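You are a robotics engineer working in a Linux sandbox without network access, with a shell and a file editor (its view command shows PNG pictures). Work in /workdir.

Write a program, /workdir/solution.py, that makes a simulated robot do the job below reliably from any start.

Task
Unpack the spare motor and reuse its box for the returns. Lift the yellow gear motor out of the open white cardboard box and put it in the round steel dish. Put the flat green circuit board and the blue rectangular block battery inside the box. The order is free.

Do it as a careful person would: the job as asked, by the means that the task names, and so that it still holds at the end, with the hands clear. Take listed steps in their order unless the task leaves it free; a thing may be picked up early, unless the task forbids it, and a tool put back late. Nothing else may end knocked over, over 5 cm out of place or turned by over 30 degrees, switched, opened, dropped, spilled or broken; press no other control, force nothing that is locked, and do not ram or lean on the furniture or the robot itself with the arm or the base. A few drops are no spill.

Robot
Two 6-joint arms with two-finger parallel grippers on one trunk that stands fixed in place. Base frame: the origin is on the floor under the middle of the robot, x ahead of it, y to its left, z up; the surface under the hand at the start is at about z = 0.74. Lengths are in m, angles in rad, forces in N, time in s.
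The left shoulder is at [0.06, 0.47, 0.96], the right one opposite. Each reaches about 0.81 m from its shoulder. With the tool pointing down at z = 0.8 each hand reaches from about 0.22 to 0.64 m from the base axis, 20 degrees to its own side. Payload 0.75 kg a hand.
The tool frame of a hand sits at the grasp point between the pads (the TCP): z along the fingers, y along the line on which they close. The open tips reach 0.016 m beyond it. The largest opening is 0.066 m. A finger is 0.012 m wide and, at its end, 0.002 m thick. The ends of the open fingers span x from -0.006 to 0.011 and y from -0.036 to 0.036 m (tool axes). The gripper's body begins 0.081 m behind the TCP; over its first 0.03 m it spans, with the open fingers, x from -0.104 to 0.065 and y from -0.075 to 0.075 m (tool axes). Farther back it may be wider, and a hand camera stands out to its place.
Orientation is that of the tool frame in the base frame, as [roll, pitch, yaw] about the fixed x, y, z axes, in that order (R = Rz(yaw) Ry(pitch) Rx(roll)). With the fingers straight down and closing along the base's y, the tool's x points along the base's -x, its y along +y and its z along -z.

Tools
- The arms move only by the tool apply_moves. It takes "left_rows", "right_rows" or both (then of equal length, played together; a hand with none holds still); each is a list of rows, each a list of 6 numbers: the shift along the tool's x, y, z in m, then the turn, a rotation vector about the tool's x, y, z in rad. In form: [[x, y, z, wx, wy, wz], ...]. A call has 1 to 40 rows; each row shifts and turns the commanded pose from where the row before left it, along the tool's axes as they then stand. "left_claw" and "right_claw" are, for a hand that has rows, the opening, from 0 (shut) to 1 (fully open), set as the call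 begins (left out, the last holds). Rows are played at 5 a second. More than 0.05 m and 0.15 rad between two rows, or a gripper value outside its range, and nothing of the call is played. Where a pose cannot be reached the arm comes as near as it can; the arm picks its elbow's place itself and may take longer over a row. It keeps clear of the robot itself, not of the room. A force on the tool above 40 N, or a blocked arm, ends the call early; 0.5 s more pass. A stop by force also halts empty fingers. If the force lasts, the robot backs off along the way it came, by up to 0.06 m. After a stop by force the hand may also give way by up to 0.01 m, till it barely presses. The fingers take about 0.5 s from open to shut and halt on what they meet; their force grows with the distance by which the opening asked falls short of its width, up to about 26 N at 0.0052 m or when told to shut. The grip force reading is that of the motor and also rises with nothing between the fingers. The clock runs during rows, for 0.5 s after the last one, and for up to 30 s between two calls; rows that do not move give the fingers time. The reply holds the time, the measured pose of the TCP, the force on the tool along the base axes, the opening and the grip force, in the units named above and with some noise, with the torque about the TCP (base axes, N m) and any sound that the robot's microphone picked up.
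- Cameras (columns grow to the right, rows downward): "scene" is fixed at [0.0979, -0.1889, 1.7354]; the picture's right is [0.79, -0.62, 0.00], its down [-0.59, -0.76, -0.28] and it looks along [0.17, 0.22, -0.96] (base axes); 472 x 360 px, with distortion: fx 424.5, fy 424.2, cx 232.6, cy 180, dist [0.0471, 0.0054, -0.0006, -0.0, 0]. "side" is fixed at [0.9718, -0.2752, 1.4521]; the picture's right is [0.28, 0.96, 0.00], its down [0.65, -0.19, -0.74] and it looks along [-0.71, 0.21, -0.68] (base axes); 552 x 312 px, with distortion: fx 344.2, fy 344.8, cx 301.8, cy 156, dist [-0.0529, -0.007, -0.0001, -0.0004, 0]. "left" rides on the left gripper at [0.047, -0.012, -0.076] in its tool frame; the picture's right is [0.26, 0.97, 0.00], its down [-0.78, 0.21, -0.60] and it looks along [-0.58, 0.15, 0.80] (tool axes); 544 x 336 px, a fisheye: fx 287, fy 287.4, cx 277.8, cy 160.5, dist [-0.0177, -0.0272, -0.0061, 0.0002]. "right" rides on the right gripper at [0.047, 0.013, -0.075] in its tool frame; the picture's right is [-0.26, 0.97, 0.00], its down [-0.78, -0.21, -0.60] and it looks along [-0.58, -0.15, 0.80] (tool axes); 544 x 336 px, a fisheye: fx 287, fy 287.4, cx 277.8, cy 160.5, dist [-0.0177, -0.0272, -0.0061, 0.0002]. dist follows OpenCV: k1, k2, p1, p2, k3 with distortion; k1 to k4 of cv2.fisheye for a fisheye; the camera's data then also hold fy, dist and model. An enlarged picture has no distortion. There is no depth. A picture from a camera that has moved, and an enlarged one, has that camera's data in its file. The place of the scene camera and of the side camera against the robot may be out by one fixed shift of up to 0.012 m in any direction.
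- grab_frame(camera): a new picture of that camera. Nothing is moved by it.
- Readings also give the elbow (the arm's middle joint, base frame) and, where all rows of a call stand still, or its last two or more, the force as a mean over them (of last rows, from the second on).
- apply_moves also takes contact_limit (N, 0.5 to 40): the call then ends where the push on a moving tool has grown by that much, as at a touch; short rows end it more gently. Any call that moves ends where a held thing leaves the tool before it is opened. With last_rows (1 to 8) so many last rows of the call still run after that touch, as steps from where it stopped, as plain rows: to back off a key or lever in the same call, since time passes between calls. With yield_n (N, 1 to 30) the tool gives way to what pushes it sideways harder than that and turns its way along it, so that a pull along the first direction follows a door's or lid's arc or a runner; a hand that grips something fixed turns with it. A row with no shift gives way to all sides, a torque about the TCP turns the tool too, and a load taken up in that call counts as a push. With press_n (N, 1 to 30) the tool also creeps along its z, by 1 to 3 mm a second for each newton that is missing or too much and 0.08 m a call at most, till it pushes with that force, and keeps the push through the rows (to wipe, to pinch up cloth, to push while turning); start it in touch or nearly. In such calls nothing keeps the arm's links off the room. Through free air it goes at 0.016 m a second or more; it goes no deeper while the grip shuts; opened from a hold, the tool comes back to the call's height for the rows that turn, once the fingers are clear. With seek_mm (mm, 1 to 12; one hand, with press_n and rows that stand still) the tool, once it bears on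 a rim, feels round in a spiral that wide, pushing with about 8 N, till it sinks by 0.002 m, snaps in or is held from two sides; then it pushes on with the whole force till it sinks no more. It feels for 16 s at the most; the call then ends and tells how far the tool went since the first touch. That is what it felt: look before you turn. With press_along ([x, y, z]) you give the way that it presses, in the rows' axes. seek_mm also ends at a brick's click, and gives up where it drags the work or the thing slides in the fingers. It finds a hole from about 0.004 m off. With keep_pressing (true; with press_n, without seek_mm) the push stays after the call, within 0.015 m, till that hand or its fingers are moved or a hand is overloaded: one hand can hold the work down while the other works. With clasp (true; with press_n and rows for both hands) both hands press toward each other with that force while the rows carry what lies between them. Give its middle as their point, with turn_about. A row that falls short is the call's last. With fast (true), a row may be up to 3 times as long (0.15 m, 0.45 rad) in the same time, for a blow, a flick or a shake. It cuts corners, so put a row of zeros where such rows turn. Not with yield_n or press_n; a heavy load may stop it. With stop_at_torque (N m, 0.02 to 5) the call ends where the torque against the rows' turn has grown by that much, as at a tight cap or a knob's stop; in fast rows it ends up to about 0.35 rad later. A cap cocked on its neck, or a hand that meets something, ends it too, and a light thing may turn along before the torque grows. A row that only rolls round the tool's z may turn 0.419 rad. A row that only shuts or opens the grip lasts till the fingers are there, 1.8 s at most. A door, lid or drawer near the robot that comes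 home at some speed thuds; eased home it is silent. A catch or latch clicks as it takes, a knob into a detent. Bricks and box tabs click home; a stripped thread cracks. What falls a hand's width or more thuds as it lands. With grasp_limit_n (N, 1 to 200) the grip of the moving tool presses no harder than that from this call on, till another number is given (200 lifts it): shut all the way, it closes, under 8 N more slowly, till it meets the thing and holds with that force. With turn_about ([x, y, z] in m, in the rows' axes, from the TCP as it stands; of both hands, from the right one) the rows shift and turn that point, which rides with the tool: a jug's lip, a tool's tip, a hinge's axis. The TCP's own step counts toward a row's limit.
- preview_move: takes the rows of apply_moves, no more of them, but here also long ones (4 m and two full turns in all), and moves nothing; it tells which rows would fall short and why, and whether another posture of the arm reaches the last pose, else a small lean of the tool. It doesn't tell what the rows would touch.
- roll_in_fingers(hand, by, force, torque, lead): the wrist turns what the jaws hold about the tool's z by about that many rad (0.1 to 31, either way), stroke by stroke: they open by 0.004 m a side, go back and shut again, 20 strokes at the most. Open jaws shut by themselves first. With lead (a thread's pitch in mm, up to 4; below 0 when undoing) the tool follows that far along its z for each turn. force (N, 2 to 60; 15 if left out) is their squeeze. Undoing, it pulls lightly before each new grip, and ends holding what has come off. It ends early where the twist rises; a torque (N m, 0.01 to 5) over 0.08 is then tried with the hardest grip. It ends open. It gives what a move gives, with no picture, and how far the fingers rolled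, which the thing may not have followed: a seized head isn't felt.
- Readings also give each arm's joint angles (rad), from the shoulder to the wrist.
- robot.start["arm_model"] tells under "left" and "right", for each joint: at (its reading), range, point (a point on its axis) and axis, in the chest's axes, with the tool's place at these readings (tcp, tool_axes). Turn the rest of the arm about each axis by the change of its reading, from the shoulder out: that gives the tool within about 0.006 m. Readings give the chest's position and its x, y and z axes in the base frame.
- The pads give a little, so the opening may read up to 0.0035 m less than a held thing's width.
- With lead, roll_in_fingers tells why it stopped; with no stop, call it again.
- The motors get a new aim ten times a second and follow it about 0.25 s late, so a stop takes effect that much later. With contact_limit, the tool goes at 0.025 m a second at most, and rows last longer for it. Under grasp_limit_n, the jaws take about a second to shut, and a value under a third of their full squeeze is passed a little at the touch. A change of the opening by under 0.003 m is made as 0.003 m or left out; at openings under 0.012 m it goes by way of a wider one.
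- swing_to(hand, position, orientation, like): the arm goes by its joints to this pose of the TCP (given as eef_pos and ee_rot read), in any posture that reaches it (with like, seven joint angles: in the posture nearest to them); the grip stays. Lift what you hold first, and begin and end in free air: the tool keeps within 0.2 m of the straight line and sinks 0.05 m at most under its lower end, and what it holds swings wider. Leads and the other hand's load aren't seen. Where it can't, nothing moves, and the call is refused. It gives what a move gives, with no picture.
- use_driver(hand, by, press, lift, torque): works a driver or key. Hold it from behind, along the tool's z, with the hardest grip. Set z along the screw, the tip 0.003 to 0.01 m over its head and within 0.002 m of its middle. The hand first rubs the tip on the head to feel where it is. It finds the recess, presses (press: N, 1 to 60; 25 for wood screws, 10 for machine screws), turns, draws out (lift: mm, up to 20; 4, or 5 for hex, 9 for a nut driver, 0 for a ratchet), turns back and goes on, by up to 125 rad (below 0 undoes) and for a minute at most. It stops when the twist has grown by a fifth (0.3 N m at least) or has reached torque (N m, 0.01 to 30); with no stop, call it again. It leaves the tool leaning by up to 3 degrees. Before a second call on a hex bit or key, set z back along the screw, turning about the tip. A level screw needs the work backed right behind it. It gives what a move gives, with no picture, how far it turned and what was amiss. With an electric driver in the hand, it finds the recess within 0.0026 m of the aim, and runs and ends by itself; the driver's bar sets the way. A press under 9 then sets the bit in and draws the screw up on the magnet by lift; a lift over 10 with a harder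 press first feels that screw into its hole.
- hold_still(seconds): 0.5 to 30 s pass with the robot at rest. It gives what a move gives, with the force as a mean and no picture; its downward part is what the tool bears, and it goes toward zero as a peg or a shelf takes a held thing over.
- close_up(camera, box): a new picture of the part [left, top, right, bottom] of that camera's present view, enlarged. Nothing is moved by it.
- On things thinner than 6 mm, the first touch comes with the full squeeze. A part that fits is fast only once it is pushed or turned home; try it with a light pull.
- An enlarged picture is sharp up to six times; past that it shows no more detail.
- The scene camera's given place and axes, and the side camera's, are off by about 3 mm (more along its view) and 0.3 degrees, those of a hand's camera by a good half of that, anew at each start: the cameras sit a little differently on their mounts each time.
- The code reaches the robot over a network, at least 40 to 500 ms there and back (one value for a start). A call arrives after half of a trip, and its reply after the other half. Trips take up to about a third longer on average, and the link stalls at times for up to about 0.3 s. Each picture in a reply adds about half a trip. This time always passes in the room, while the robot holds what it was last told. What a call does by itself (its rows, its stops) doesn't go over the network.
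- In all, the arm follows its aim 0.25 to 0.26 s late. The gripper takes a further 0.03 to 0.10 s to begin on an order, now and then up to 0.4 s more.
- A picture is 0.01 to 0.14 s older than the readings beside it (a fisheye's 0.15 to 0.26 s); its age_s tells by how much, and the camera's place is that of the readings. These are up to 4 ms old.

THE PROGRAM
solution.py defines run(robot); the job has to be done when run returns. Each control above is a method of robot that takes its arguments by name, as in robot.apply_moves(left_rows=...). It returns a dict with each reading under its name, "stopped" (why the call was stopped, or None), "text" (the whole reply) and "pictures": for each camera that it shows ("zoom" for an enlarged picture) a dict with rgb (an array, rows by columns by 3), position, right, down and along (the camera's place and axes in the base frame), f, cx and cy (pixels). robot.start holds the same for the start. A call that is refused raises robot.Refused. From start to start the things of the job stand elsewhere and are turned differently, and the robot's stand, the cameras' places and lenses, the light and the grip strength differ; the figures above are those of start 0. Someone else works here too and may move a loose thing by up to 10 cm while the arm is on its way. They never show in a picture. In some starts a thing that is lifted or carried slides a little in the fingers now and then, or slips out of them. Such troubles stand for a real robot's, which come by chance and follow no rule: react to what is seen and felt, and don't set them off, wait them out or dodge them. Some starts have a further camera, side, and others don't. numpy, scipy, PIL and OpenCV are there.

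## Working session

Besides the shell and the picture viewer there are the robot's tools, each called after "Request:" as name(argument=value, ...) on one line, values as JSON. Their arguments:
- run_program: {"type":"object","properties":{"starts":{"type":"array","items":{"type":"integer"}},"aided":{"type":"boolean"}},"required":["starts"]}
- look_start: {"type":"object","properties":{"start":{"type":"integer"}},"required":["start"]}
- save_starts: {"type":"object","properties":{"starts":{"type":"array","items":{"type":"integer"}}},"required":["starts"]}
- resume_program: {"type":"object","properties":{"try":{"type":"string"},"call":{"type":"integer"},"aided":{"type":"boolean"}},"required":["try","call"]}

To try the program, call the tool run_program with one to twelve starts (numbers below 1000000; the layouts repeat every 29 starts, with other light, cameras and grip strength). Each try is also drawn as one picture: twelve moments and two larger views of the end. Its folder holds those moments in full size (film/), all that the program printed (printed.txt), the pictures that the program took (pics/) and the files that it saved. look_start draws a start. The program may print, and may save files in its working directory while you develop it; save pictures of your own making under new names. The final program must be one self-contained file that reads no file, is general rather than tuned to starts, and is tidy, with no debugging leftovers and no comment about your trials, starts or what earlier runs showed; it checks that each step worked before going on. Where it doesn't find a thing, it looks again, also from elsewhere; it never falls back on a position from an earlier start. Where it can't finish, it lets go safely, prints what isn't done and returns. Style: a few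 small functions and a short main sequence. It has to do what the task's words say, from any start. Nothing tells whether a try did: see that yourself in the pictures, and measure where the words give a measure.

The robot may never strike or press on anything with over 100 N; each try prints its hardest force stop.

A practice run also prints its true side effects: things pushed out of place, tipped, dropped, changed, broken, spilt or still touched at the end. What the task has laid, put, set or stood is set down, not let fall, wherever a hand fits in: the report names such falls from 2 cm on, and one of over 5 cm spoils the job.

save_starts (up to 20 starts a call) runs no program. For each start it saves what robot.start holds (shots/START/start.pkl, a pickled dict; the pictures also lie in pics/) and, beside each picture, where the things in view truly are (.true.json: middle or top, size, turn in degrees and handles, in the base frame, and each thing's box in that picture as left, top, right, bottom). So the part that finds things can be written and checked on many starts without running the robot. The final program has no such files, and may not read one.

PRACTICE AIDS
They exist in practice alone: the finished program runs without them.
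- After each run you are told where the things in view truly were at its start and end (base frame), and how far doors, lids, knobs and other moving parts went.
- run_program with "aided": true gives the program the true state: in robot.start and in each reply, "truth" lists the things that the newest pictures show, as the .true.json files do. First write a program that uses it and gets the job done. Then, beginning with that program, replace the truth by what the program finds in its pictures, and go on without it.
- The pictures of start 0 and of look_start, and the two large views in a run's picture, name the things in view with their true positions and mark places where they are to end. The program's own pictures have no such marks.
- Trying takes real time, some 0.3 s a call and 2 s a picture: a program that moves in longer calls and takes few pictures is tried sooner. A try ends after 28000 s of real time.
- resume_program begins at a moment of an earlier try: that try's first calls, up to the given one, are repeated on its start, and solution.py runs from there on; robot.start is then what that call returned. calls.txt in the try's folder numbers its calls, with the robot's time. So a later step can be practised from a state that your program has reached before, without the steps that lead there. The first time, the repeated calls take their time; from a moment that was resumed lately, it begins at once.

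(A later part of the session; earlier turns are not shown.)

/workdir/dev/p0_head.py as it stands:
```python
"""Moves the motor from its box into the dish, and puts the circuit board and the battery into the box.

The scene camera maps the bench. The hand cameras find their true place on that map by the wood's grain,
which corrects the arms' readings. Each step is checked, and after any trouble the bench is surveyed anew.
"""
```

```bash
cd /workdir/dev; python3 ev.py 042 | cut -c1-200; sed -n '/ways circuit/,/deliver circuit/p' ../runs/042_start156/dbg.txt | grep 'TROUBLE\|ways circ\|locate circ\|err circ\|pull\|grasp\|gripped' | cut -c1-170 | head -30;  sed -n '/deliver circuit/,/rim box/p' ../runs/042_start156/dbg.txt | cut -c1-150 | head -12
```

```text
042_start156 199
  hold motor@39 w27.0 f30 rel[ 4.  4. 10.]: 42:[ 4.  6. 14.] t4 48:[ 3.  5. 16.] t3 end 61 27s 
  moved board calls 76 77 by 4mm 0deg to [0.574, 0.011, 0.746] 0 hand 24>24mm
  moved board calls 77 78 by 23mm 29deg to [0.563, 0.031, 0.746] 0 hand 24>37mm
  moved board calls 79 80 by 6mm -1deg to [0.558, 0.035, 0.746] 0 hand 27>30mm
  moved board calls 98 99 by 21mm 16deg to [0.549, 0.019, 0.756] 28 hand 21>23mm
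  moved board calls 99 100 by 5mm 4deg to [0.546, 0.015, 0.754] 21 hand 30>29mm
  moved board calls 100 101 by 7mm 0deg to [0.545, 0.014, 0.747] 1 hand 35>35mm
  hold board@123 w49.0 f29 rel[ 6.  4. 13.]: 132:[ 8.  3. 17.] t21 end 146 27s 
  hold batt@169 w16.3 f29 rel[ 1. -2.  3.]: 176:[ 6. -3.  4.] t2 end 191 28s 
  moved batt calls 193 194 by 21mm 1deg to [0.357, -0.043, 0.783] 41 hand 29>61mm
  moved batt calls 194 195 by 26mm -8deg to [0.356, -0.057, 0.761] 117 hand 68>97mm
  END {'motor': ([0.29, 0.247, 0.766], 0), 'board': ([0.371, -0.027, 0.756], 14), 'box': ([0.368, -0.023, 0.788], 0), 'batt': ([0.356, -0.057, 0.761], 117), 'dish': ([0.282, 0.245, 0.761], 0)}
ways circuit board [((8.9), 'left', 48), ((14.7), 'right', -41), ((16.8), 'left', None), ((28.4), 'right', None), ((41.5), 'left', None)]
   locate circuit board [((0.86), [0.57, 0.002], None), ((0.78), [0.57, 0.002], None), ((0.23), [0.619, 0.09], None)]
      err circuit board [ -0.3 -12.8] 0 true [0.57, 0.015, 0.746] -90.0 0
   locate circuit board [((0.84), [0.57, 0.002], None), ((0.8), [0.569, 0.002], None), ((0.18), [0.641, 0.092], None)]
      err circuit board [ -0.3 -13.4] 0 true [0.57, 0.015, 0.746] -90.0 0
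  pull [-0.015  0.02   0.   ] 0.7 0.692 0.3
   locate circuit board [((0.75), [0.558, 0.023], None), ((0.72), [0.555, 0.024], None), ((0.7), [0.558, 0.021], None)]
      err circuit board [ -0.2 -12.3] 0 true [0.558, 0.035, 0.746] -62.0 0
ways circuit board [((4.4), 'left', None), ((10.2), 'left', 20), ((13.3), 'right', -71), ((16.6), 'left', None)]
   locate circuit board [((0.85), [0.558, 0.023], None), ((0.77), [0.558, 0.023], None), ((0.75), [0.551, 0.031], None)]
      err circuit board [  0.3 -12.5] 1 true [0.558, 0.035, 0.746] -62.0 0
  grasp 1.8 [0.0063 0.     0.0164]
   locate circuit board [((0.68), [0.556, 0.025], None), ((0.66), [0.556, 0.025], None), ((0.63), [0.558, 0.022], None)]
      err circuit board [ -2.1 -10.5] 1 true [0.558, 0.035, 0.746] -62.0 0
  grasp 3.4 [0.0095 0.0006 0.0169]
  gripped circuit board 0.0
TROUBLE 99 the fingers missed the circuit board
   locate circuit board [((0.84), [0.544, 0.001], None), ((0.27), [0.605, 0.086], None), ((0.19), [0.61, 0.092], None)]
      err circuit board [ -0.8 -12.8] 0 true [0.545, 0.014, 0.747] -42.0 1
ways circuit board [((4.1), 'left', None), ((7.3), 'left', -2), ((14.9), 'right', -73), ((23.9), 'left', None)]
   locate circuit board [((0.88), [0.544, 0.001], None), ((0.78), [0.544, 0.002], None), ((0.75), [0.536, 0.008], None)]
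      err circuit board [ -1.  -12.9] 0 true [0.545, 0.014, 0.747] -42.0 1
  grasp 1.6 [ 0.0061 -0.      0.0164]
   locate circuit board [((0.89), [0.544, 0.001], None), ((0.83), [0.544, 0.002], None)]
      err circuit board [ -0.8 -13. ] 0 true [0.545, 0.014, 0.747] -42.0 1
  grasp 1.6 [ 0.0061 -0.      0.0164]
  gripped circuit board 0.049
  deliver circuit board 1.8 ideal 0.2 right lean 7 [-0.0001 -0.0028  0.0368]
      125 left to [0.541 0.005 0.786] miss [ 0.2 -0.8  1.1 -0.7 -0.4  0. ] [18.4, -18.8, -8.9] 0.049 0.563
      126 left to [0.541 0.005 0.818] miss [-2.4  2.6 -4.8  0.6  0.5  0.1] [1.9, -1.6, -7.9] 0.049 0.564
      127 left to [0.541 0.005 0.85 ] miss [ 0.4 -0.8  0.4  0.5  0.4 -0. ] [5.3, -6.0, -7.9] 0.049 0.566
      128 left to [0.541 0.005 0.882] miss [ 0.3 -0.6  2.8 -0.3 -0.5 -0.4] [16.5, -15.7, -3.8] 0.049 0.571
      129 left to [0.541 0.005 0.914] miss [-0.6  0.6 -3.3  0.2  0.  -0. ] [1.4, -1.5, -8.0] 0.049 0.577
      130 left to [0.42  0.066 0.914] miss [ 2.7 -0.6  7.9 -0.9 -0.7  0.6] [16.2, -15.7, -2.2] 0.049 0.53
   look 131 left True [-0.2  0.6  0.3  0.  -0.   0.1]
   rim box 0.7 [ 0.5 -1.2  0.8]
```

```bash
cd /workdir/dev; ls; cat mkfinal.sh; cat mk.sh; wc -l p*.py; ls ../runs | tail -15
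```

```text
a1.txt
a2.txt
after.txt
before.txt
body.pkl
build_022.py
build_023.py
build_029.py
build_038.py
c9
cache9.py
col.py
common.py
d9.py
dr.sh
drop.py
drop2.py
drop3.py
ds
ds.py
e1.py
ed.py
ev.py
exp_a.py
exp_b.py
exp_c.py
exp_d.py
final_038.py
fitm.py
g0.png
g12.png
g18.png
g24.png
g6.png
good_020.py
h.png
h1.png
kin.py
lay.py
lib0.py
mk.sh
mk2.sh
mk3.sh
mkfinal.sh
mkrim.py
mot.py
o1.txt
o2.txt
ortho.py
p0_head.py
p1_see.py
p2_021.py
p2_find.py
p2_old.py
p3_arm.py
p4_039.py
p4_plan.py
p5_039.py
p5_act.py
pics.py
plan_after.txt
plan_before.txt
prof.py
rec.py
reg.pkl
reg.py
replay.py
rim.pkl
rimvar.py
set.txt
show.py
t10.py
t11.py
t12.py
t13.py
t14.py
t15.py
t16.py
t17.py
t18.py
t19.py
t2.py
t20.py
t21.py
t22.py
t23.py
t3.py
t4.py
t5.py
t6.py
t7.py
t8.py
t9.py
t_find.py
v1.py
v10.py
v2.py
v3.py
v4.py
v5.py
v6.py
v7.py
v8.py
v9.py
#!/bin/sh
cd /workdir/dev; cat p0_head.py p1_see.py p2_find.py p3_arm.py p4_plan.py p5_act.py | grep -v '#D$' > ../solution.py; python3 -m py_compile ../solution.py && rm -rf ../__pycache__
grep -n 'dbg\|_LOG\|compare(' ../solution.py; wc -l ../solution.py
#!/bin/sh
cd /workdir/dev; cat p1_see.py p2_find.py p3_arm.py "$@" rec.py > ../solution.py; python3 -m py_compile ../solution.py && rm -rf ../__pycache__
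     5 p0_head.py
   246 p1_see.py
   252 p2_021.py
   293 p2_find.py
   144 p2_old.py
   187 p3_arm.py
   165 p4_039.py
   172 p4_plan.py
   325 p5_039.py
   325 p5_act.py
     8 pics.py
    20 prof.py
  2142 total
039_start166
040_start155
041_start146
041_start148
041_start152
041_start153
041_start156
041_start159
041_start162
041_start167
041_start169
041_start170
041_start171
041_start184
042_start156
```

```bash
cd /workdir/dev; cat p0_head.py; cat p1*.py
```

```text
"""Moves the motor from its box into the dish, and puts the circuit board and the battery into the box.

The scene camera maps the bench. The hand cameras find their true place on that map by the wood's grain,
which corrects the arms' readings. Each step is checked, and after any trouble the bench is surveyed anew.
"""
import copy
from contextlib import suppress

import cv2
import numpy as np
from scipy.ndimage import map_coordinates
from scipy.spatial.transform import Rotation

TABLE = 0.74
AREA = np.array([[0.10, -0.62], [0.80, 0.62]])  # the part of the bench that is mapped
CELL = 0.001                                    # side of a map cell
OPEN = 0.066                                    # the fingers' largest opening
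UP = np.array([0.0, 0.0, 1.0])
RANDOM = np.random.default_rng(0)


# ---------------------------------------------------------------- geometry

def frame(position=(0, 0, 0), turn=(0, 0, 0)):
    """A pose as a 4x4 matrix, from a position and a rotation vector (or stacks of them)."""
    position, turn = np.broadcast_arrays(np.asarray(position, float), np.asarray(turn, float))
    pose = np.zeros(position.shape[:-1] + (4, 4))
    pose[..., :3, :3] = Rotation.from_rotvec(turn.copy()).as_matrix()
    pose[..., :3, 3] = position
    pose[..., 3, 3] = 1
    return pose


def apply(pose, points):
    return points @ np.swapaxes(pose[..., :3, :3], -1, -2) + pose[..., None, :3, 3]


def turn_of(matrix):
    return Rotation.from_matrix(matrix[:3, :3]).as_rotvec()


def nudged(pose, twist):
    """The pose shifted and turned about its own origin, both along the base's axes."""
    moved = frame(turn=twist[3:]) @ pose
    moved[:3, 3] = pose[:3, 3] + twist[:3]
    return moved


def twist_between(a, b):
    return np.r_[b[:3, 3] - a[:3, 3], turn_of(b[:3, :3] @ a[:3, :3].T)]


def unit(vectors):
    return vectors / (np.linalg.norm(vectors, axis=-1, keepdims=True) + 1e-12)


def heading(vector):
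    return np.arctan2(vector[..., 1], vector[..., 0])


def wrap(angle, period=2 * np.pi):
    return (angle + period / 2) % period - period / 2


def hand_pose(position, yaw, tilt=0.0, roll=0.0):
    """Fingers down, the camera looking toward yaw, the tips tilted that way and rolled sideways."""
    roll, tilt, yaw = (np.multiply.outer(angle, axis) for angle, axis in zip((roll, np.pi - tilt, yaw), np.eye(3)))
    return frame(position, yaw) @ frame(turn=tilt) @ frame(turn=roll)


def block(size, middle=(0, 0, 0)):
    signs = np.array([[x, y, z] for x in (-1, 1) for y in (-1, 1) for z in (-1, 1)])
    return signs * np.asarray(size) / 2 + middle


def fingers(width):
    """Points on the edges of each finger, in the tool frame."""
    sections = ((0.016, -0.005, 0.009, 0.002), (-0.006, -0.013, 0.017, 0.012), (-0.028, -0.020, 0.024, 0.022),
                (-0.045, -0.026, 0.029, 0.026), (-0.058, -0.026, 0.029, 0.026), (-0.072, -0.026, 0.029, 0.026))
    points = np.array([[x, width / 2 + y, z] for z, low, high, thick in sections for x in (low, high) for y in (0, thick)])
    return np.array([points * (1, -1, 1), points])


# ---------------------------------------------------------------- pictures

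def blur(image, sigma):
    return cv2.GaussianBlur(image, (0, 0), sigma)


def local_mean(image, weights, sigma):
    return blur(image * weights, sigma) / (blur(weights, sigma) + 0.01)


def ramp(values, low, high):
    return np.clip((values - low) / (high - low), 0, 1)


class View:
    """A picture without distortion, with the camera's pose and colours measured against the wood."""

    def __init__(self, rgb, seen, lens, pose):
        self.rgb, self.seen, self.lens, self.pose = rgb, seen.astype(np.float32), lens, pose
        log = np.log(blur(rgb.astype(np.float32), 0.7) + 6)
        red, blue, light = log[..., 0] - log[..., 1], log[..., 2] - log[..., 1], log[..., 1]
        wood = seen & (abs(red - 0.25) < 0.2) & (abs(blue + 0.45) < 0.25) & (light > 4.2)
        if wood.sum() < 500:
            usual = (0.21, -0.35, 5.0)
        else:
            usual = [np.median(channel[wood]) for channel in (red, blue, light)]
        self.red, self.blue, self.light = red - usual[0], blue - usual[1], light - usual[2]
        self.wood = ramp(np.hypot(self.red / 1.5, self.blue), 0.17, 0.11) * ramp(self.light, -1.3, -1.0)

    def project(self, points):
        local = (points - self.pose[:3, 3]) @ self.pose[:3, :3]
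        return self.lens[0] * local[..., :2] / np.maximum(local[..., 2:], 0.003) + self.lens[1:]

    def sample(self, image, points):
        pixels = self.project(points)
        return map_coordinates(image, [pixels[..., 1], pixels[..., 0]], order=1)

    def plan(self, image, z=TABLE, low=AREA[0], high=AREA[1], cell=CELL):
        """The image as it falls on the level z; rows run along x, columns along y."""
        x, y = (np.arange(round((b - a) / cell)) * cell + a for a, b in zip(low, high))
        points = np.stack(np.broadcast_arrays(x[:, None], y, z), -1)
        pixels = np.clip(self.project(points), -9, 9999).astype(np.float32)
        return cv2.remap(image.astype(np.float32), pixels[..., 0], pixels[..., 1], cv2.INTER_LINEAR)

    def masked(self, points, inside=False, margin=7):
        """The view without what lies behind the solid with these corners, or with that alone."""
        hull = cv2.convexHull(np.clip(self.project(points), -9999, 9999).astype(np.int32))
        mask = cv2.fillConvexPoly(np.full_like(self.seen, not inside), hull, int(inside))
        view = copy.copy(self)
        view.seen = self.seen * cv2.polylines(mask, [hull], True, 0, 2 * margin)
        return view


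def camera_pose(picture):
    axes = np.c_[picture["right"], picture["down"], picture["along"]]
    return frame(picture["position"], Rotation.from_matrix(axes).as_rotvec())


def fisheye_view(picture):
    lens = np.array([picture["f"], 340.0, 240.0])
    source = np.array([[picture["f"], 0, picture["cx"]], [0, picture["fy"], picture["cy"]], [0, 0, 1]])
    target = np.array([[lens[0], 0, lens[1]], [0, lens[0], lens[2]], [0, 0, 1]])
    u, v = cv2.fisheye.initUndistortRectifyMap(source, np.array(picture["dist"], float), np.eye(3),
                                               target, (680, 480), cv2.CV_32FC1)
    rows, columns = picture["rgb"].shape[:2]
    seen = (u > 2) & (u < columns - 3) & (v > 2) & (v < rows - 3) & (np.hypot(u - picture["cx"], v - picture["cy"]) < 272)
    rgb = cv2.remap(picture["rgb"], u, v, cv2.INTER_CUBIC, borderMode=cv2.BORDER_REPLICATE)
    return View(rgb, seen, lens, camera_pose(picture))


def scene_view(robot):
    """A sharp picture of the bench, joined from close-ups of the scene camera."""
    whole = robot.start["pictures"]["scene"]
    rows, columns = whole["rgb"].shape[:2]
    pose = camera_pose(whole)
    parts = int(np.ceil(1050 * (pose[2, 3] - TABLE) / whole["f"]))
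    lens = np.array([whole["f"], whole["cx"], whole["cy"]]) * parts
    size = (columns * parts, rows * parts)
    local = (np.mgrid[0.22:0.69:0.02, -0.48:0.53:0.02, TABLE:1:1].reshape(3, -1).T - pose[:3, 3]) @ pose[:3, :3]
    wanted = (lens[0] * local[:, :2] / local[:, 2:] + lens[1:]) // (columns, rows)
    rgb, seen = np.zeros(size[::-1] + (3,), np.uint8), np.zeros(size[::-1], bool)
    for i, j in np.unique(wanted[((wanted >= 0) & (wanted < parts)).all(1)], axis=0):
        box = np.array([i * columns, j * rows, (i + 1) * columns, (j + 1) * rows]) / parts + (-4, -3, 4, 3)
        box = np.clip(box, 0, (columns, rows) * 2).astype(int)
        tile = robot.close_up(camera="scene", box=box.tolist())["pictures"]["zoom"]
        scale = lens[0] / tile["f"]
        warp = np.array([[scale, 0, lens[1] - scale * tile["cx"]], [0, scale, lens[2] - scale * tile["cy"]]])
        inside = cv2.warpAffine(np.ones(tile["rgb"].shape[:2], np.float32), warp, size) > 0.999
        rgb[inside] = cv2.warpAffine(tile["rgb"], warp, size)[inside]
        seen |= inside
    return View(rgb, seen, lens, pose)


# ---------------------------------------------------------------- where a hand camera truly is

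def grain(view, low=AREA[0], high=AREA[1]):
    """The wood's grain in plan, at an even contrast, and where there is any."""
    light = view.plan(view.light + view.blue / 2, TABLE, low, high)
    bare = (view.plan(view.wood * view.seen, TABLE, low, high) > 0.3) & (blur(abs(light - blur(light, 2.5)), 1) < 0.07)
    bare = cv2.erode(bare.astype(np.float32), np.ones((5, 5)))
    fine = (light - blur(light * bare, 2.5) / (blur(bare, 2.5) + 1e-4)) * bare
    fine /= np.sqrt(blur(fine * fine, 8) / (blur(bare, 8) + 1e-3)) + 0.003
    return np.clip(fine, -2.5, 2.5), bare


def match_grain(view, table, search, half, stride):
    """Places where patches of the view's grain seem to lie, and how far off the table's map has them."""
    height = view.pose[2, 3] - TABLE
    middle = (view.pose[:2, 3] + 0.6 * height * view.pose[:2, 2] - AREA[0]) / CELL
    span = min(1.5 * height + 0.05, 0.3) / CELL
    low, high = (np.clip(middle + s, search, np.array(table.shape) - search).astype(int) for s in (-span, span))
    found = []
    if min(high - low) > 2 * half:
        fine, bare = grain(view, AREA[0] + low * CELL, AREA[0] + high * CELL)
        for i in range(half, fine.shape[0] - half, stride):
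            for j in range(half, fine.shape[1] - half, stride):
                patch = np.s_[i - half:i + half + 1, j - half:j + half + 1]
                if bare[patch].mean() < 0.6:
                    continue
                (x, y), wide = low + (i, j), half + search
                fit = cv2.matchTemplate(table[x - wide:x + wide + 1, y - wide:y + wide + 1], fine[patch], cv2.TM_CCORR)
                a, b = np.unravel_index(fit.argmax(), fit.shape)
                strong = fit[a, b] > 0.25 * np.sqrt((fine[patch] ** 2).sum() * fine[patch].size)
                if strong and min(a, b) > 0 and max(a, b) < 2 * search:
                    found.append([x, y, a - search + vertex(fit[a - 1:a + 2, b]), b - search + vertex(fit[a, b - 1:b + 2])])
    found = np.reshape(found, (-1, 4)) * CELL
    return np.c_[found[:, :2] + AREA[0], np.full(len(found), TABLE)], found[:, 2:]


def vertex(three):
    return (three[0] - three[2]) / (2 * (three[0] + three[2] - 2 * three[1]) - 1e-9)


def solve_camera(pose, places, shifts, tolerance):
    """The camera pose that explains most of the shifts, their number, and the pose's information matrix."""
    if len(places) < 8:
        return pose, 0, None
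    rays = places - pose[:3, 3]
    moves = [np.broadcast_to(axis, rays.shape) for axis in np.eye(3)] + [np.cross(axis, rays) for axis in np.eye(3)]
    slopes = np.stack([move[:, :2] - rays[:, :2] * move[:, 2:] / rays[:, 2:] for move in moves], -1)
    prior = np.diag([0.08] * 3 + [0.012] * 3) ** 2
    picks = RANDOM.integers(len(places), size=(600, 3))
    a, b = slopes[picks].reshape(-1, 6, 6).transpose(0, 2, 1), shifts[picks].reshape(-1, 6, 1)
    guesses = np.linalg.solve(a @ a.transpose(0, 2, 1) + prior, a @ b)[..., 0]
    misses = np.linalg.norm(np.einsum("nij,kj->kni", slopes, guesses) - shifts, axis=2)
    twist = guesses[np.maximum(0, tolerance - misses).sum(1).argmax()]
    for _ in range(6):
        weights = np.maximum(0, 1 - ((slopes @ twist - shifts) ** 2).sum(1) / tolerance ** 2)
        a = (slopes * weights[:, None, None]).reshape(-1, 6)
        twist = np.linalg.solve(a.T @ a + prior / 10, a.T @ (shifts * weights[:, None]).ravel())
    return nudged(pose, twist), int((weights > 0).sum()), (a.T @ a + prior / 10) / 0.0015 ** 2


def register(view, table, roughly_known):
    """Corrects the view's pose by the wood's grain. Returns how sure that is, or None if it failed."""
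    expected, tries = view.pose, []
    for yaw in (0,) if roughly_known else (0, 0.08, -0.08):
        view.pose = nudged(expected, np.r_[0, 0, 0, UP * yaw])
        matches = match_grain(view, table, 14 if roughly_known else 50, 18, 16)
        tries.append(solve_camera(view.pose, *matches, 0.004))
    view.pose = max(tries, key=lambda result: result[1])[0]
    for search, tolerance in ((9, 0.002), (4, 0.0012)):
        places, shifts = match_grain(view, table, search, 14, 9)
        view.pose, count, information = solve_camera(view.pose, places, shifts, tolerance)
    if count < max(30, 0.5 * len(places)):
        view.pose = expected
        return None
    return information
```

```bash
cd /workdir/dev; cat p2_find.py
```

```text
# ---------------------------------------------------------------- finding the things

def green(view):
    return ramp(view.red, -0.35, -0.6) * ramp(view.blue, 0.25, 0.1)


def blue(view):
    return ramp(view.blue - view.red, 0.68, 0.88) * ramp(view.blue, 0.35, 0.5)


def yellow(view):
    """Smooth yellow. Glare bleaches the motor and the wood alike, so it is measured against the wood nearby."""
    depth = local_mean(view.blue, view.wood * view.seen, 25) - view.blue
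    hue = ramp(depth - 1.3 * np.minimum(view.red, 0), 0.18, 0.32)
    hue *= ramp(depth, 0.02, 0.1) * ramp(view.red, -0.35, -0.25) * ramp(view.light, -1.3, -1.0)
    speckle = local_mean(abs(view.light - blur(view.light, 1.5)), cv2.erode(hue, np.ones((3, 3))), 10)
    return hue * ramp(speckle, 0.08, 0.055)


def pale(view):
    return (1 - view.wood) * ramp(view.light, -1.1, -0.8)


def not_wood(view):
    return 1 - view.wood


class Thing:
    """A thing of the job. Its pose is that of the middle of its foot, with x along its length."""

    def __init__(self, name, colour, least, sizes, legs=0.0, bite=0.0, floor=0.0, wall=0.0):
        self.name, self.colour = name, colour
        self.least = least            # the score from which a fit counts
        self.sizes = np.array(sizes)  # of its coloured part, one for each way in which it can lie
        self.legs = legs              # how high that part is above its foot
        self.bite = bite              # how high above its foot the fingertips take it, at the least
        self.floor, self.wall = floor, wall
        self.size, self.pose, self.holder = self.sizes[0], None, None
        self.missed_at = []           # places where a hand camera has failed to see it
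        self.handled = False

    @property
    def astray(self):
        """Whether it has fallen back into the box, where it may lie anyhow, also beside the foam pad."""
        return self.handled and self.holder is BOX

    def corners(self, margin=0.0, size=None):
        size = self.size if size is None else size
        if self is not DISH:
            return block(size + 2 * margin, UP * (self.legs + size[2] / 2))
        angles = np.linspace(0, 2 * np.pi, 14, endpoint=False)
        return np.c_[np.cos(angles), np.sin(angles), 0 * angles] * (size[0] / 2 + margin) + UP * self.legs

    def bulk(self):
        """The corners of all of it."""
        corners = self.corners() * ((1.55, 1.1, 1.2) if self is MOTOR else 1)
        return np.r_[corners, corners * (0.85, 0.85, 0)]

    def distance(self, place):
        """How far the place is from where the thing was last seen, if it was."""
        return 0 if self.pose is None else np.linalg.norm(place[:2] - self.pose[:2, 3])

    def misses(self, pose):
        return sum(np.linalg.norm(place - pose[:3, 3]) < 0.01 for place in self.missed_at)

    def rim(self):
        corners = self.corners()
        return apply(self.pose, corners[corners[:, 2] > corners[:, 2].max() - 0.001])

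    def inside(self, points):
        """How far within its outline the points lie, seen from above, and how far under its top."""
        local, most = apply(np.linalg.inv(self.pose), points), self.bulk().max(0)
        if self is DISH:
            return most[0] - np.hypot(local[..., 0], local[..., 1]), most[2] - local[..., 2]
        return (most - abs(local))[..., :2].min(-1), most[2] - local[..., 2]

    def covers(self, place):
        return self.pose is not None and self.inside(place[None])[0][0] > 0


BOX = Thing("box", pale, 0.68, [(0.110, 0.090, 0.097)], floor=0.014, wall=0.002)
DISH = Thing("dish", not_wood, 0.4, [(0.153, 0.153, 0.0)], legs=0.041, floor=0.014, wall=0.02)
BOARD = Thing("circuit board", green, 0.56, [(0.070, 0.050, 0.0016)], legs=0.008, bite=-0.002)
MOTOR = Thing("motor", yellow, 0.38, [(0.049, 0.0225, 0.019)], bite=0.005)
BATTERY = Thing("battery", blue, 0.62, [(0.0265, 0.0175, 0.046), (0.046, 0.0265, 0.0175), (0.046, 0.0175, 0.0265)], bite=0.004)
THINGS = (BOX, DISH, BOARD, MOTOR, BATTERY)
JOBS = {MOTOR: DISH, BOARD: BOX, BATTERY: BOX}


def climb(score, start, spread, rounds=9, count=160):
    """The best parameters near start, by a narrowing random search, and their score."""
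    best, spread = np.array(start, float), np.array(spread, float)
    for _ in range(rounds):
        trials = best + RANDOM.normal(size=(count, len(best))) * spread * (np.arange(count) > 0)[:, None]
        values = score(trials)
        order = np.argsort(values)[::-1]
        best, spread = trials[order[0]], np.minimum(0.3 * spread + 0.6 * trials[order[:12]].std(0), 0.75 * spread)
    return best, values[order[0]]


def within_outline(view, row_sums, corners):
    """The sums of some images within the outlines of a stack of solids, and the outlines' areas."""
    pixels = view.project(corners)
    top, tall = pixels[..., 1].min(1), np.ptp(pixels[..., 1], axis=1)
    rows = top[:, None] + tall[:, None] * (np.arange(24) + 0.5) / 24
    a, b = (pixels[:, None, index] for index in np.triu_indices(pixels.shape[1], 1))
    part = (rows[..., None] - a[..., 1]) / (b[..., 1] - a[..., 1] + 1e-9)
    columns, crossing = a[..., 0] + part * (b[..., 0] - a[..., 0]), (part >= 0) & (part <= 1)
    left, right = np.where(crossing, columns, 1e9).min(2), np.where(crossing, columns, -1e9).max(2)
    ends = [[rows, np.clip(side - 0.5, 0, view.seen.shape[1] - 1)] for side in (left, right)]
    sums = [map_coordinates(s, ends[1], order=1) - map_coordinates(s, ends[0], order=1) for s in row_sums]
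    return np.array([values.mean(1) * tall for values in sums + [right - left]])


def patches(view, thing):
    """Where the thing's colour is seen, with the gaps of print and wires closed."""
    radius = int(view.lens[0] * 0.005 / (view.pose[2, 3] - TABLE)) + 1
    kernel = cv2.getStructuringElement(cv2.MORPH_ELLIPSE, (2 * radius + 1, 2 * radius + 1))
    return cv2.morphologyEx((thing.colour(view) * view.seen).astype(np.float32), cv2.MORPH_CLOSE, kernel) * view.seen


def outline_score(view, thing, colour, on_wood):
    """A function that tells for a stack of poses how well the colour fills the thing's outline and no more."""
    solid = on_wood * not_wood(view) * view.seen
    filling = np.maximum(colour, solid) if thing is BATTERY else colour  # much of the battery is label
    images = (colour, filling, np.maximum(filling, 0.3 * solid), view.seen)
    row_sums = [np.cumsum(image, axis=1, dtype=float) for image in images]

    def score(poses, size):
        inner, outer = (within_outline(view, row_sums, apply(poses, thing.corners(m, size))) for m in (0, 0.005))
        coloured, filled, _, seen, area = inner
        _, _, spilt, ring_seen, ring = np.maximum(outer - inner, 0)
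        inside = np.minimum(coloured / (0.15 * seen + 1), 1) * filled / (0.8 * seen + 0.2 * area + 1)
        return inside - (1.5 * spilt + 0.15 * (ring - ring_seen)) / (0.8 * ring_seen + 0.2 * ring + 1)
    return score


def standing(params, level):
    x, y, yaw = np.moveaxis(params, -1, 0)
    return frame(np.stack([x, y, 0 * x + level], -1), np.multiply.outer(yaw, UP))


def blobs(view, thing, colour, level):
    """Places in plan where a patch of the thing's size stands out, the clearest first."""
    cell = 0.003
    image = view.plan(blur(colour, 1.0), level + thing.legs + thing.size[2] / 2, cell=cell)
    sigma = thing.sizes[0, :2].mean() / 3.3 / cell
    peaks = blur(image, sigma) - blur(image, 2 * sigma)
    cells = np.argwhere((peaks > 0.04) & (peaks == cv2.dilate(peaks, np.ones((9, 9)))))
    return cells[np.argsort(-peaks[tuple(cells.T)])] * cell + AREA[0]


def fit_tilted(view, colour, pose):
    """Frees the board's height and lean, for where it has fallen on something. Returns the score and the pose."""
    score = outline_score(view, BOARD, colour, False)
    ray = (view.pose[:3, 3] - pose[:3, 3]) / (view.pose[2, 3] - pose[2, 3])

    def moved(params):
        poses = frame(turn=params[:, 3:]) @ pose
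        poses[:, :3, 3] = pose[:3, 3] + params[:, :3] * (1, 1, 0) + params[:, 2:3] * ray
        return poses

    def at(params):
        lowest = apply(moved(params), BOARD.corners())[..., 2].min(-1)
        unlikely = (np.maximum(abs(lowest - TABLE - 0.01) - 0.01, 0) / 0.015) ** 2 + 0.1 * (params[:, 3:5] ** 2).sum(1)
        return score(moved(params), BOARD.size) - unlikely
    starts = np.outer([0.01, 0.01, 0.01, 0.01], np.eye(6)[2]) + 0.3 * np.r_[np.eye(6)[3:5], -np.eye(6)[3:5]]
    params, value = max((climb(at, start, [0.003, 0.003, 0.008, 0.2, 0.2, 0.1], 12, 120) for start in starts), key=lambda fit: fit[1])
    return value - 0.15, moved(params[None])[0]


def outline_fits(view, thing, holder, colour):
    """Scores, poses and sizes with which the thing's outline fits the colour, on the table or in the holder."""
    level = TABLE + (holder.floor if holder else 0)
    score, fits = outline_score(view, thing, colour, holder is None), []
    for place in [place for place in blobs(view, thing, colour, level) if thing.distance(place) < 0.13][:6]:
        for size in thing.sizes:
            def at(params):
                return score(standing(params, level), size)
            yaws = (0,) if thing is DISH else np.arange(4) * np.pi / 4
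            params, value = max((climb(at, [*place, yaw], [size[0] / 7, size[0] / 7, 0.3], 4, 60) for yaw in yaws),
                                key=lambda fit: fit[1])
            if value > 0.15:
                params, value = climb(at, params, [0.002, 0.002, 0.08], 7, 80)
                fits.append((value + 0.15 * bool(holder), standing(params, level), size, holder))
                if thing is BOARD and thing.handled and holder is None and value < 0.8:
                    fits.append(fit_tilted(view, colour, fits[-1][1]) + (size, None))
    return fits


def rim_score(view, thing):
    """A function that tells for a stack of poses how clearly the rim of the box or the dish shows there."""
    if thing is BOX:
        along = np.linspace(-0.92, 0.92, 16)
        shape = np.concatenate([np.c_[along, 0 * along + side, 0 * along][:, axes]
                               for side in (-1, 1) for axes in ([0, 1, 2], [1, 0, 2])])
        points, outward = shape * (BOX.size / 2 - 0.001) + UP * BOX.size[2], 0.0028 * np.fix(shape)
    else:
        shape = Rotation.from_rotvec(np.outer(np.arange(64) * np.pi / 32, UP)).apply([1, 0, 0])
        points, outward = shape * 0.074 + UP * DISH.legs, 0.003 * shape
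    tone = view.light - 2 * view.blue * (thing is DISH)

    def score(poses):
        def at(image, offset):
            return view.sample(image, apply(poses, points + offset))
        inner, outer = at(tone, -outward), at(tone, outward)
        if thing is BOX:  # a thin bright line
            line = np.maximum(at(tone, -outward / 4), at(tone, outward / 4))
            paler = np.maximum(at(view.blue, -outward / 4) - at(view.blue, outward), 0)
            clear = np.tanh((line - np.maximum(inner, outer - paler)) / 0.12) * ramp(line, -0.7, -0.2)
        else:             # more of a step across it than along it
            beside = at(tone, np.cross(UP, 2 * outward) - outward)
            clear = np.tanh(abs(outer - inner) / 0.35) - np.tanh(abs(beside - inner) / 0.35)
        seen = at(view.seen, -outward) * at(view.seen, outward)
        return (clear * seen * (1 - at(view.wood, -outward))).sum(1) / (0.75 * seen.sum(1) + 0.25 * len(shape))
    return score


def fit_rim(view, thing, pose, turns, spread, count):
    score, start = rim_score(view, thing), np.r_[pose[:2, 3], heading(pose[:3, 0])]

    def at(params):
        return score(standing(params, TABLE)) - 0.002 * (((params - start)[:, :2] / spread) ** 2).sum(1)
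    params, value = max((climb(at, start + (0, 0, turn), [spread, spread, 13 * spread], 9, count) for turn in turns),
                        key=lambda fit: fit[1])
    return value, standing(params, TABLE)


def motor_middle(view, gearbox):
    """Where to grasp the motor: beside its plug, toward the end that the red wire runs to."""
    spots = np.mgrid[-0.045:0.046:0.0015, -0.016:0.017:0.0015, 0.019:1:1].reshape(3, -1).T
    wire = view.sample(ramp(view.red, 0.3, 0.6) * view.seen, apply(gearbox, spots))
    return gearbox @ frame((0.017 * np.tanh(6 * wire @ np.clip(spots[:, 0] / 0.015, -1, 1) / (wire.sum() + 2)), 0, 0))


def all_fits(view, thing):
    fits = []
    for holder in (BOX, DISH):
        if holder.pose is not None and thing not in (BOX, holder):
            if thing is not DISH:
                within = view.masked(holder.rim(), inside=True, margin=2)
                fits += outline_fits(within, thing, holder, patches(within, thing))
            view = view.masked(apply(holder.pose, holder.corners()), margin=2)
    colour = patches(view, thing)
    fits += outline_fits(view, thing, None, colour)
    if thing not in JOBS:
        turns = np.arange(8 if thing is BOX else 2) * np.pi / 2
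        return [fit_rim(view, thing, fit[1], turns, 0.011, 300) + fit[2:] for fit in fits]
    if thing.pose is not None and thing.holder is None and thing is not MOTOR:  # glare may have bleached it
        expected = view.masked(apply(thing.pose, thing.corners(0.007)), inside=True, margin=1)
        fits += outline_fits(view, thing, None, np.maximum(colour, pale(view) * expected.seen))
    return fits


def locate(view, thing):
    """Sets the thing's pose by this view, and returns whether it shows there."""
    fits = all_fits(view, thing)
    dbg('   locate', thing.name, [(round(f[0], 2), f[1][:2, 3].round(3).tolist(), f[3] and f[3].name) for f in sorted(fits, key=lambda f: -f[0])[:3]])  #D
    if thing.pose is not None:
        fits = [(value + 0.15 * (thing.distance(pose[:2, 3]) < thing.size[0] / 2), pose, *rest) for value, pose, *rest in fits]
    fits = [fit for fit in fits if fit[0] >= thing.least]
    if not fits:
        return False
    _, thing.pose, thing.size, thing.holder = max(fits, key=lambda fit: fit[0] - 0.07 * thing.misses(fit[1]))
    if thing is MOTOR:
        thing.pose = motor_middle(view, thing.pose)
    compare(thing)  #D
    return True


def follow(view, thing):
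    """Refines the thing's pose by a hand camera's view, and returns whether it is still about there."""
    if thing in JOBS:
        return locate(view, thing)
    value, pose = fit_rim(view, thing, thing.pose, (0, 0), 0.003, 250)
    dbg('   rim', thing.name, round(value, 2), (twist_between(thing.pose, pose) * [1e3, 1e3, 0, 0, 0, 57.3])[[0, 1, 5]].round(1))  #D
    shifts = np.mgrid[-0.1:0.1:0.0025, -0.1:0.1:0.0025, 0:1].reshape(3, -1).T
    elsewhere = rim_score(view, thing)(frame(shifts[np.linalg.norm(shifts, axis=1) > 0.009]) @ pose).max()
    dbg('      elsewhere', round(elsewhere, 2))  #D
    if value > max(0.2, elsewhere - 0.03):
        thing.pose = pose
    compare(thing)  #D
    return thing.pose is pose or thing.misses(thing.pose) > 0  # a survey since has found it in the same place


def shows_inside(view, thing, holder):
    """Whether a good part of the thing's colour shows within the holder's rim."""
    view = view.masked(holder.rim(), inside=True, margin=2)
    area = view.plan(thing.colour(view) * view.seen, TABLE + 0.02).sum() * CELL ** 2
    dbg('   inside', thing.name, round(area / np.prod(thing.sizes[0, :2]), 2))  #D
    return area > 0.15 * np.prod(thing.sizes[0, :2])
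```

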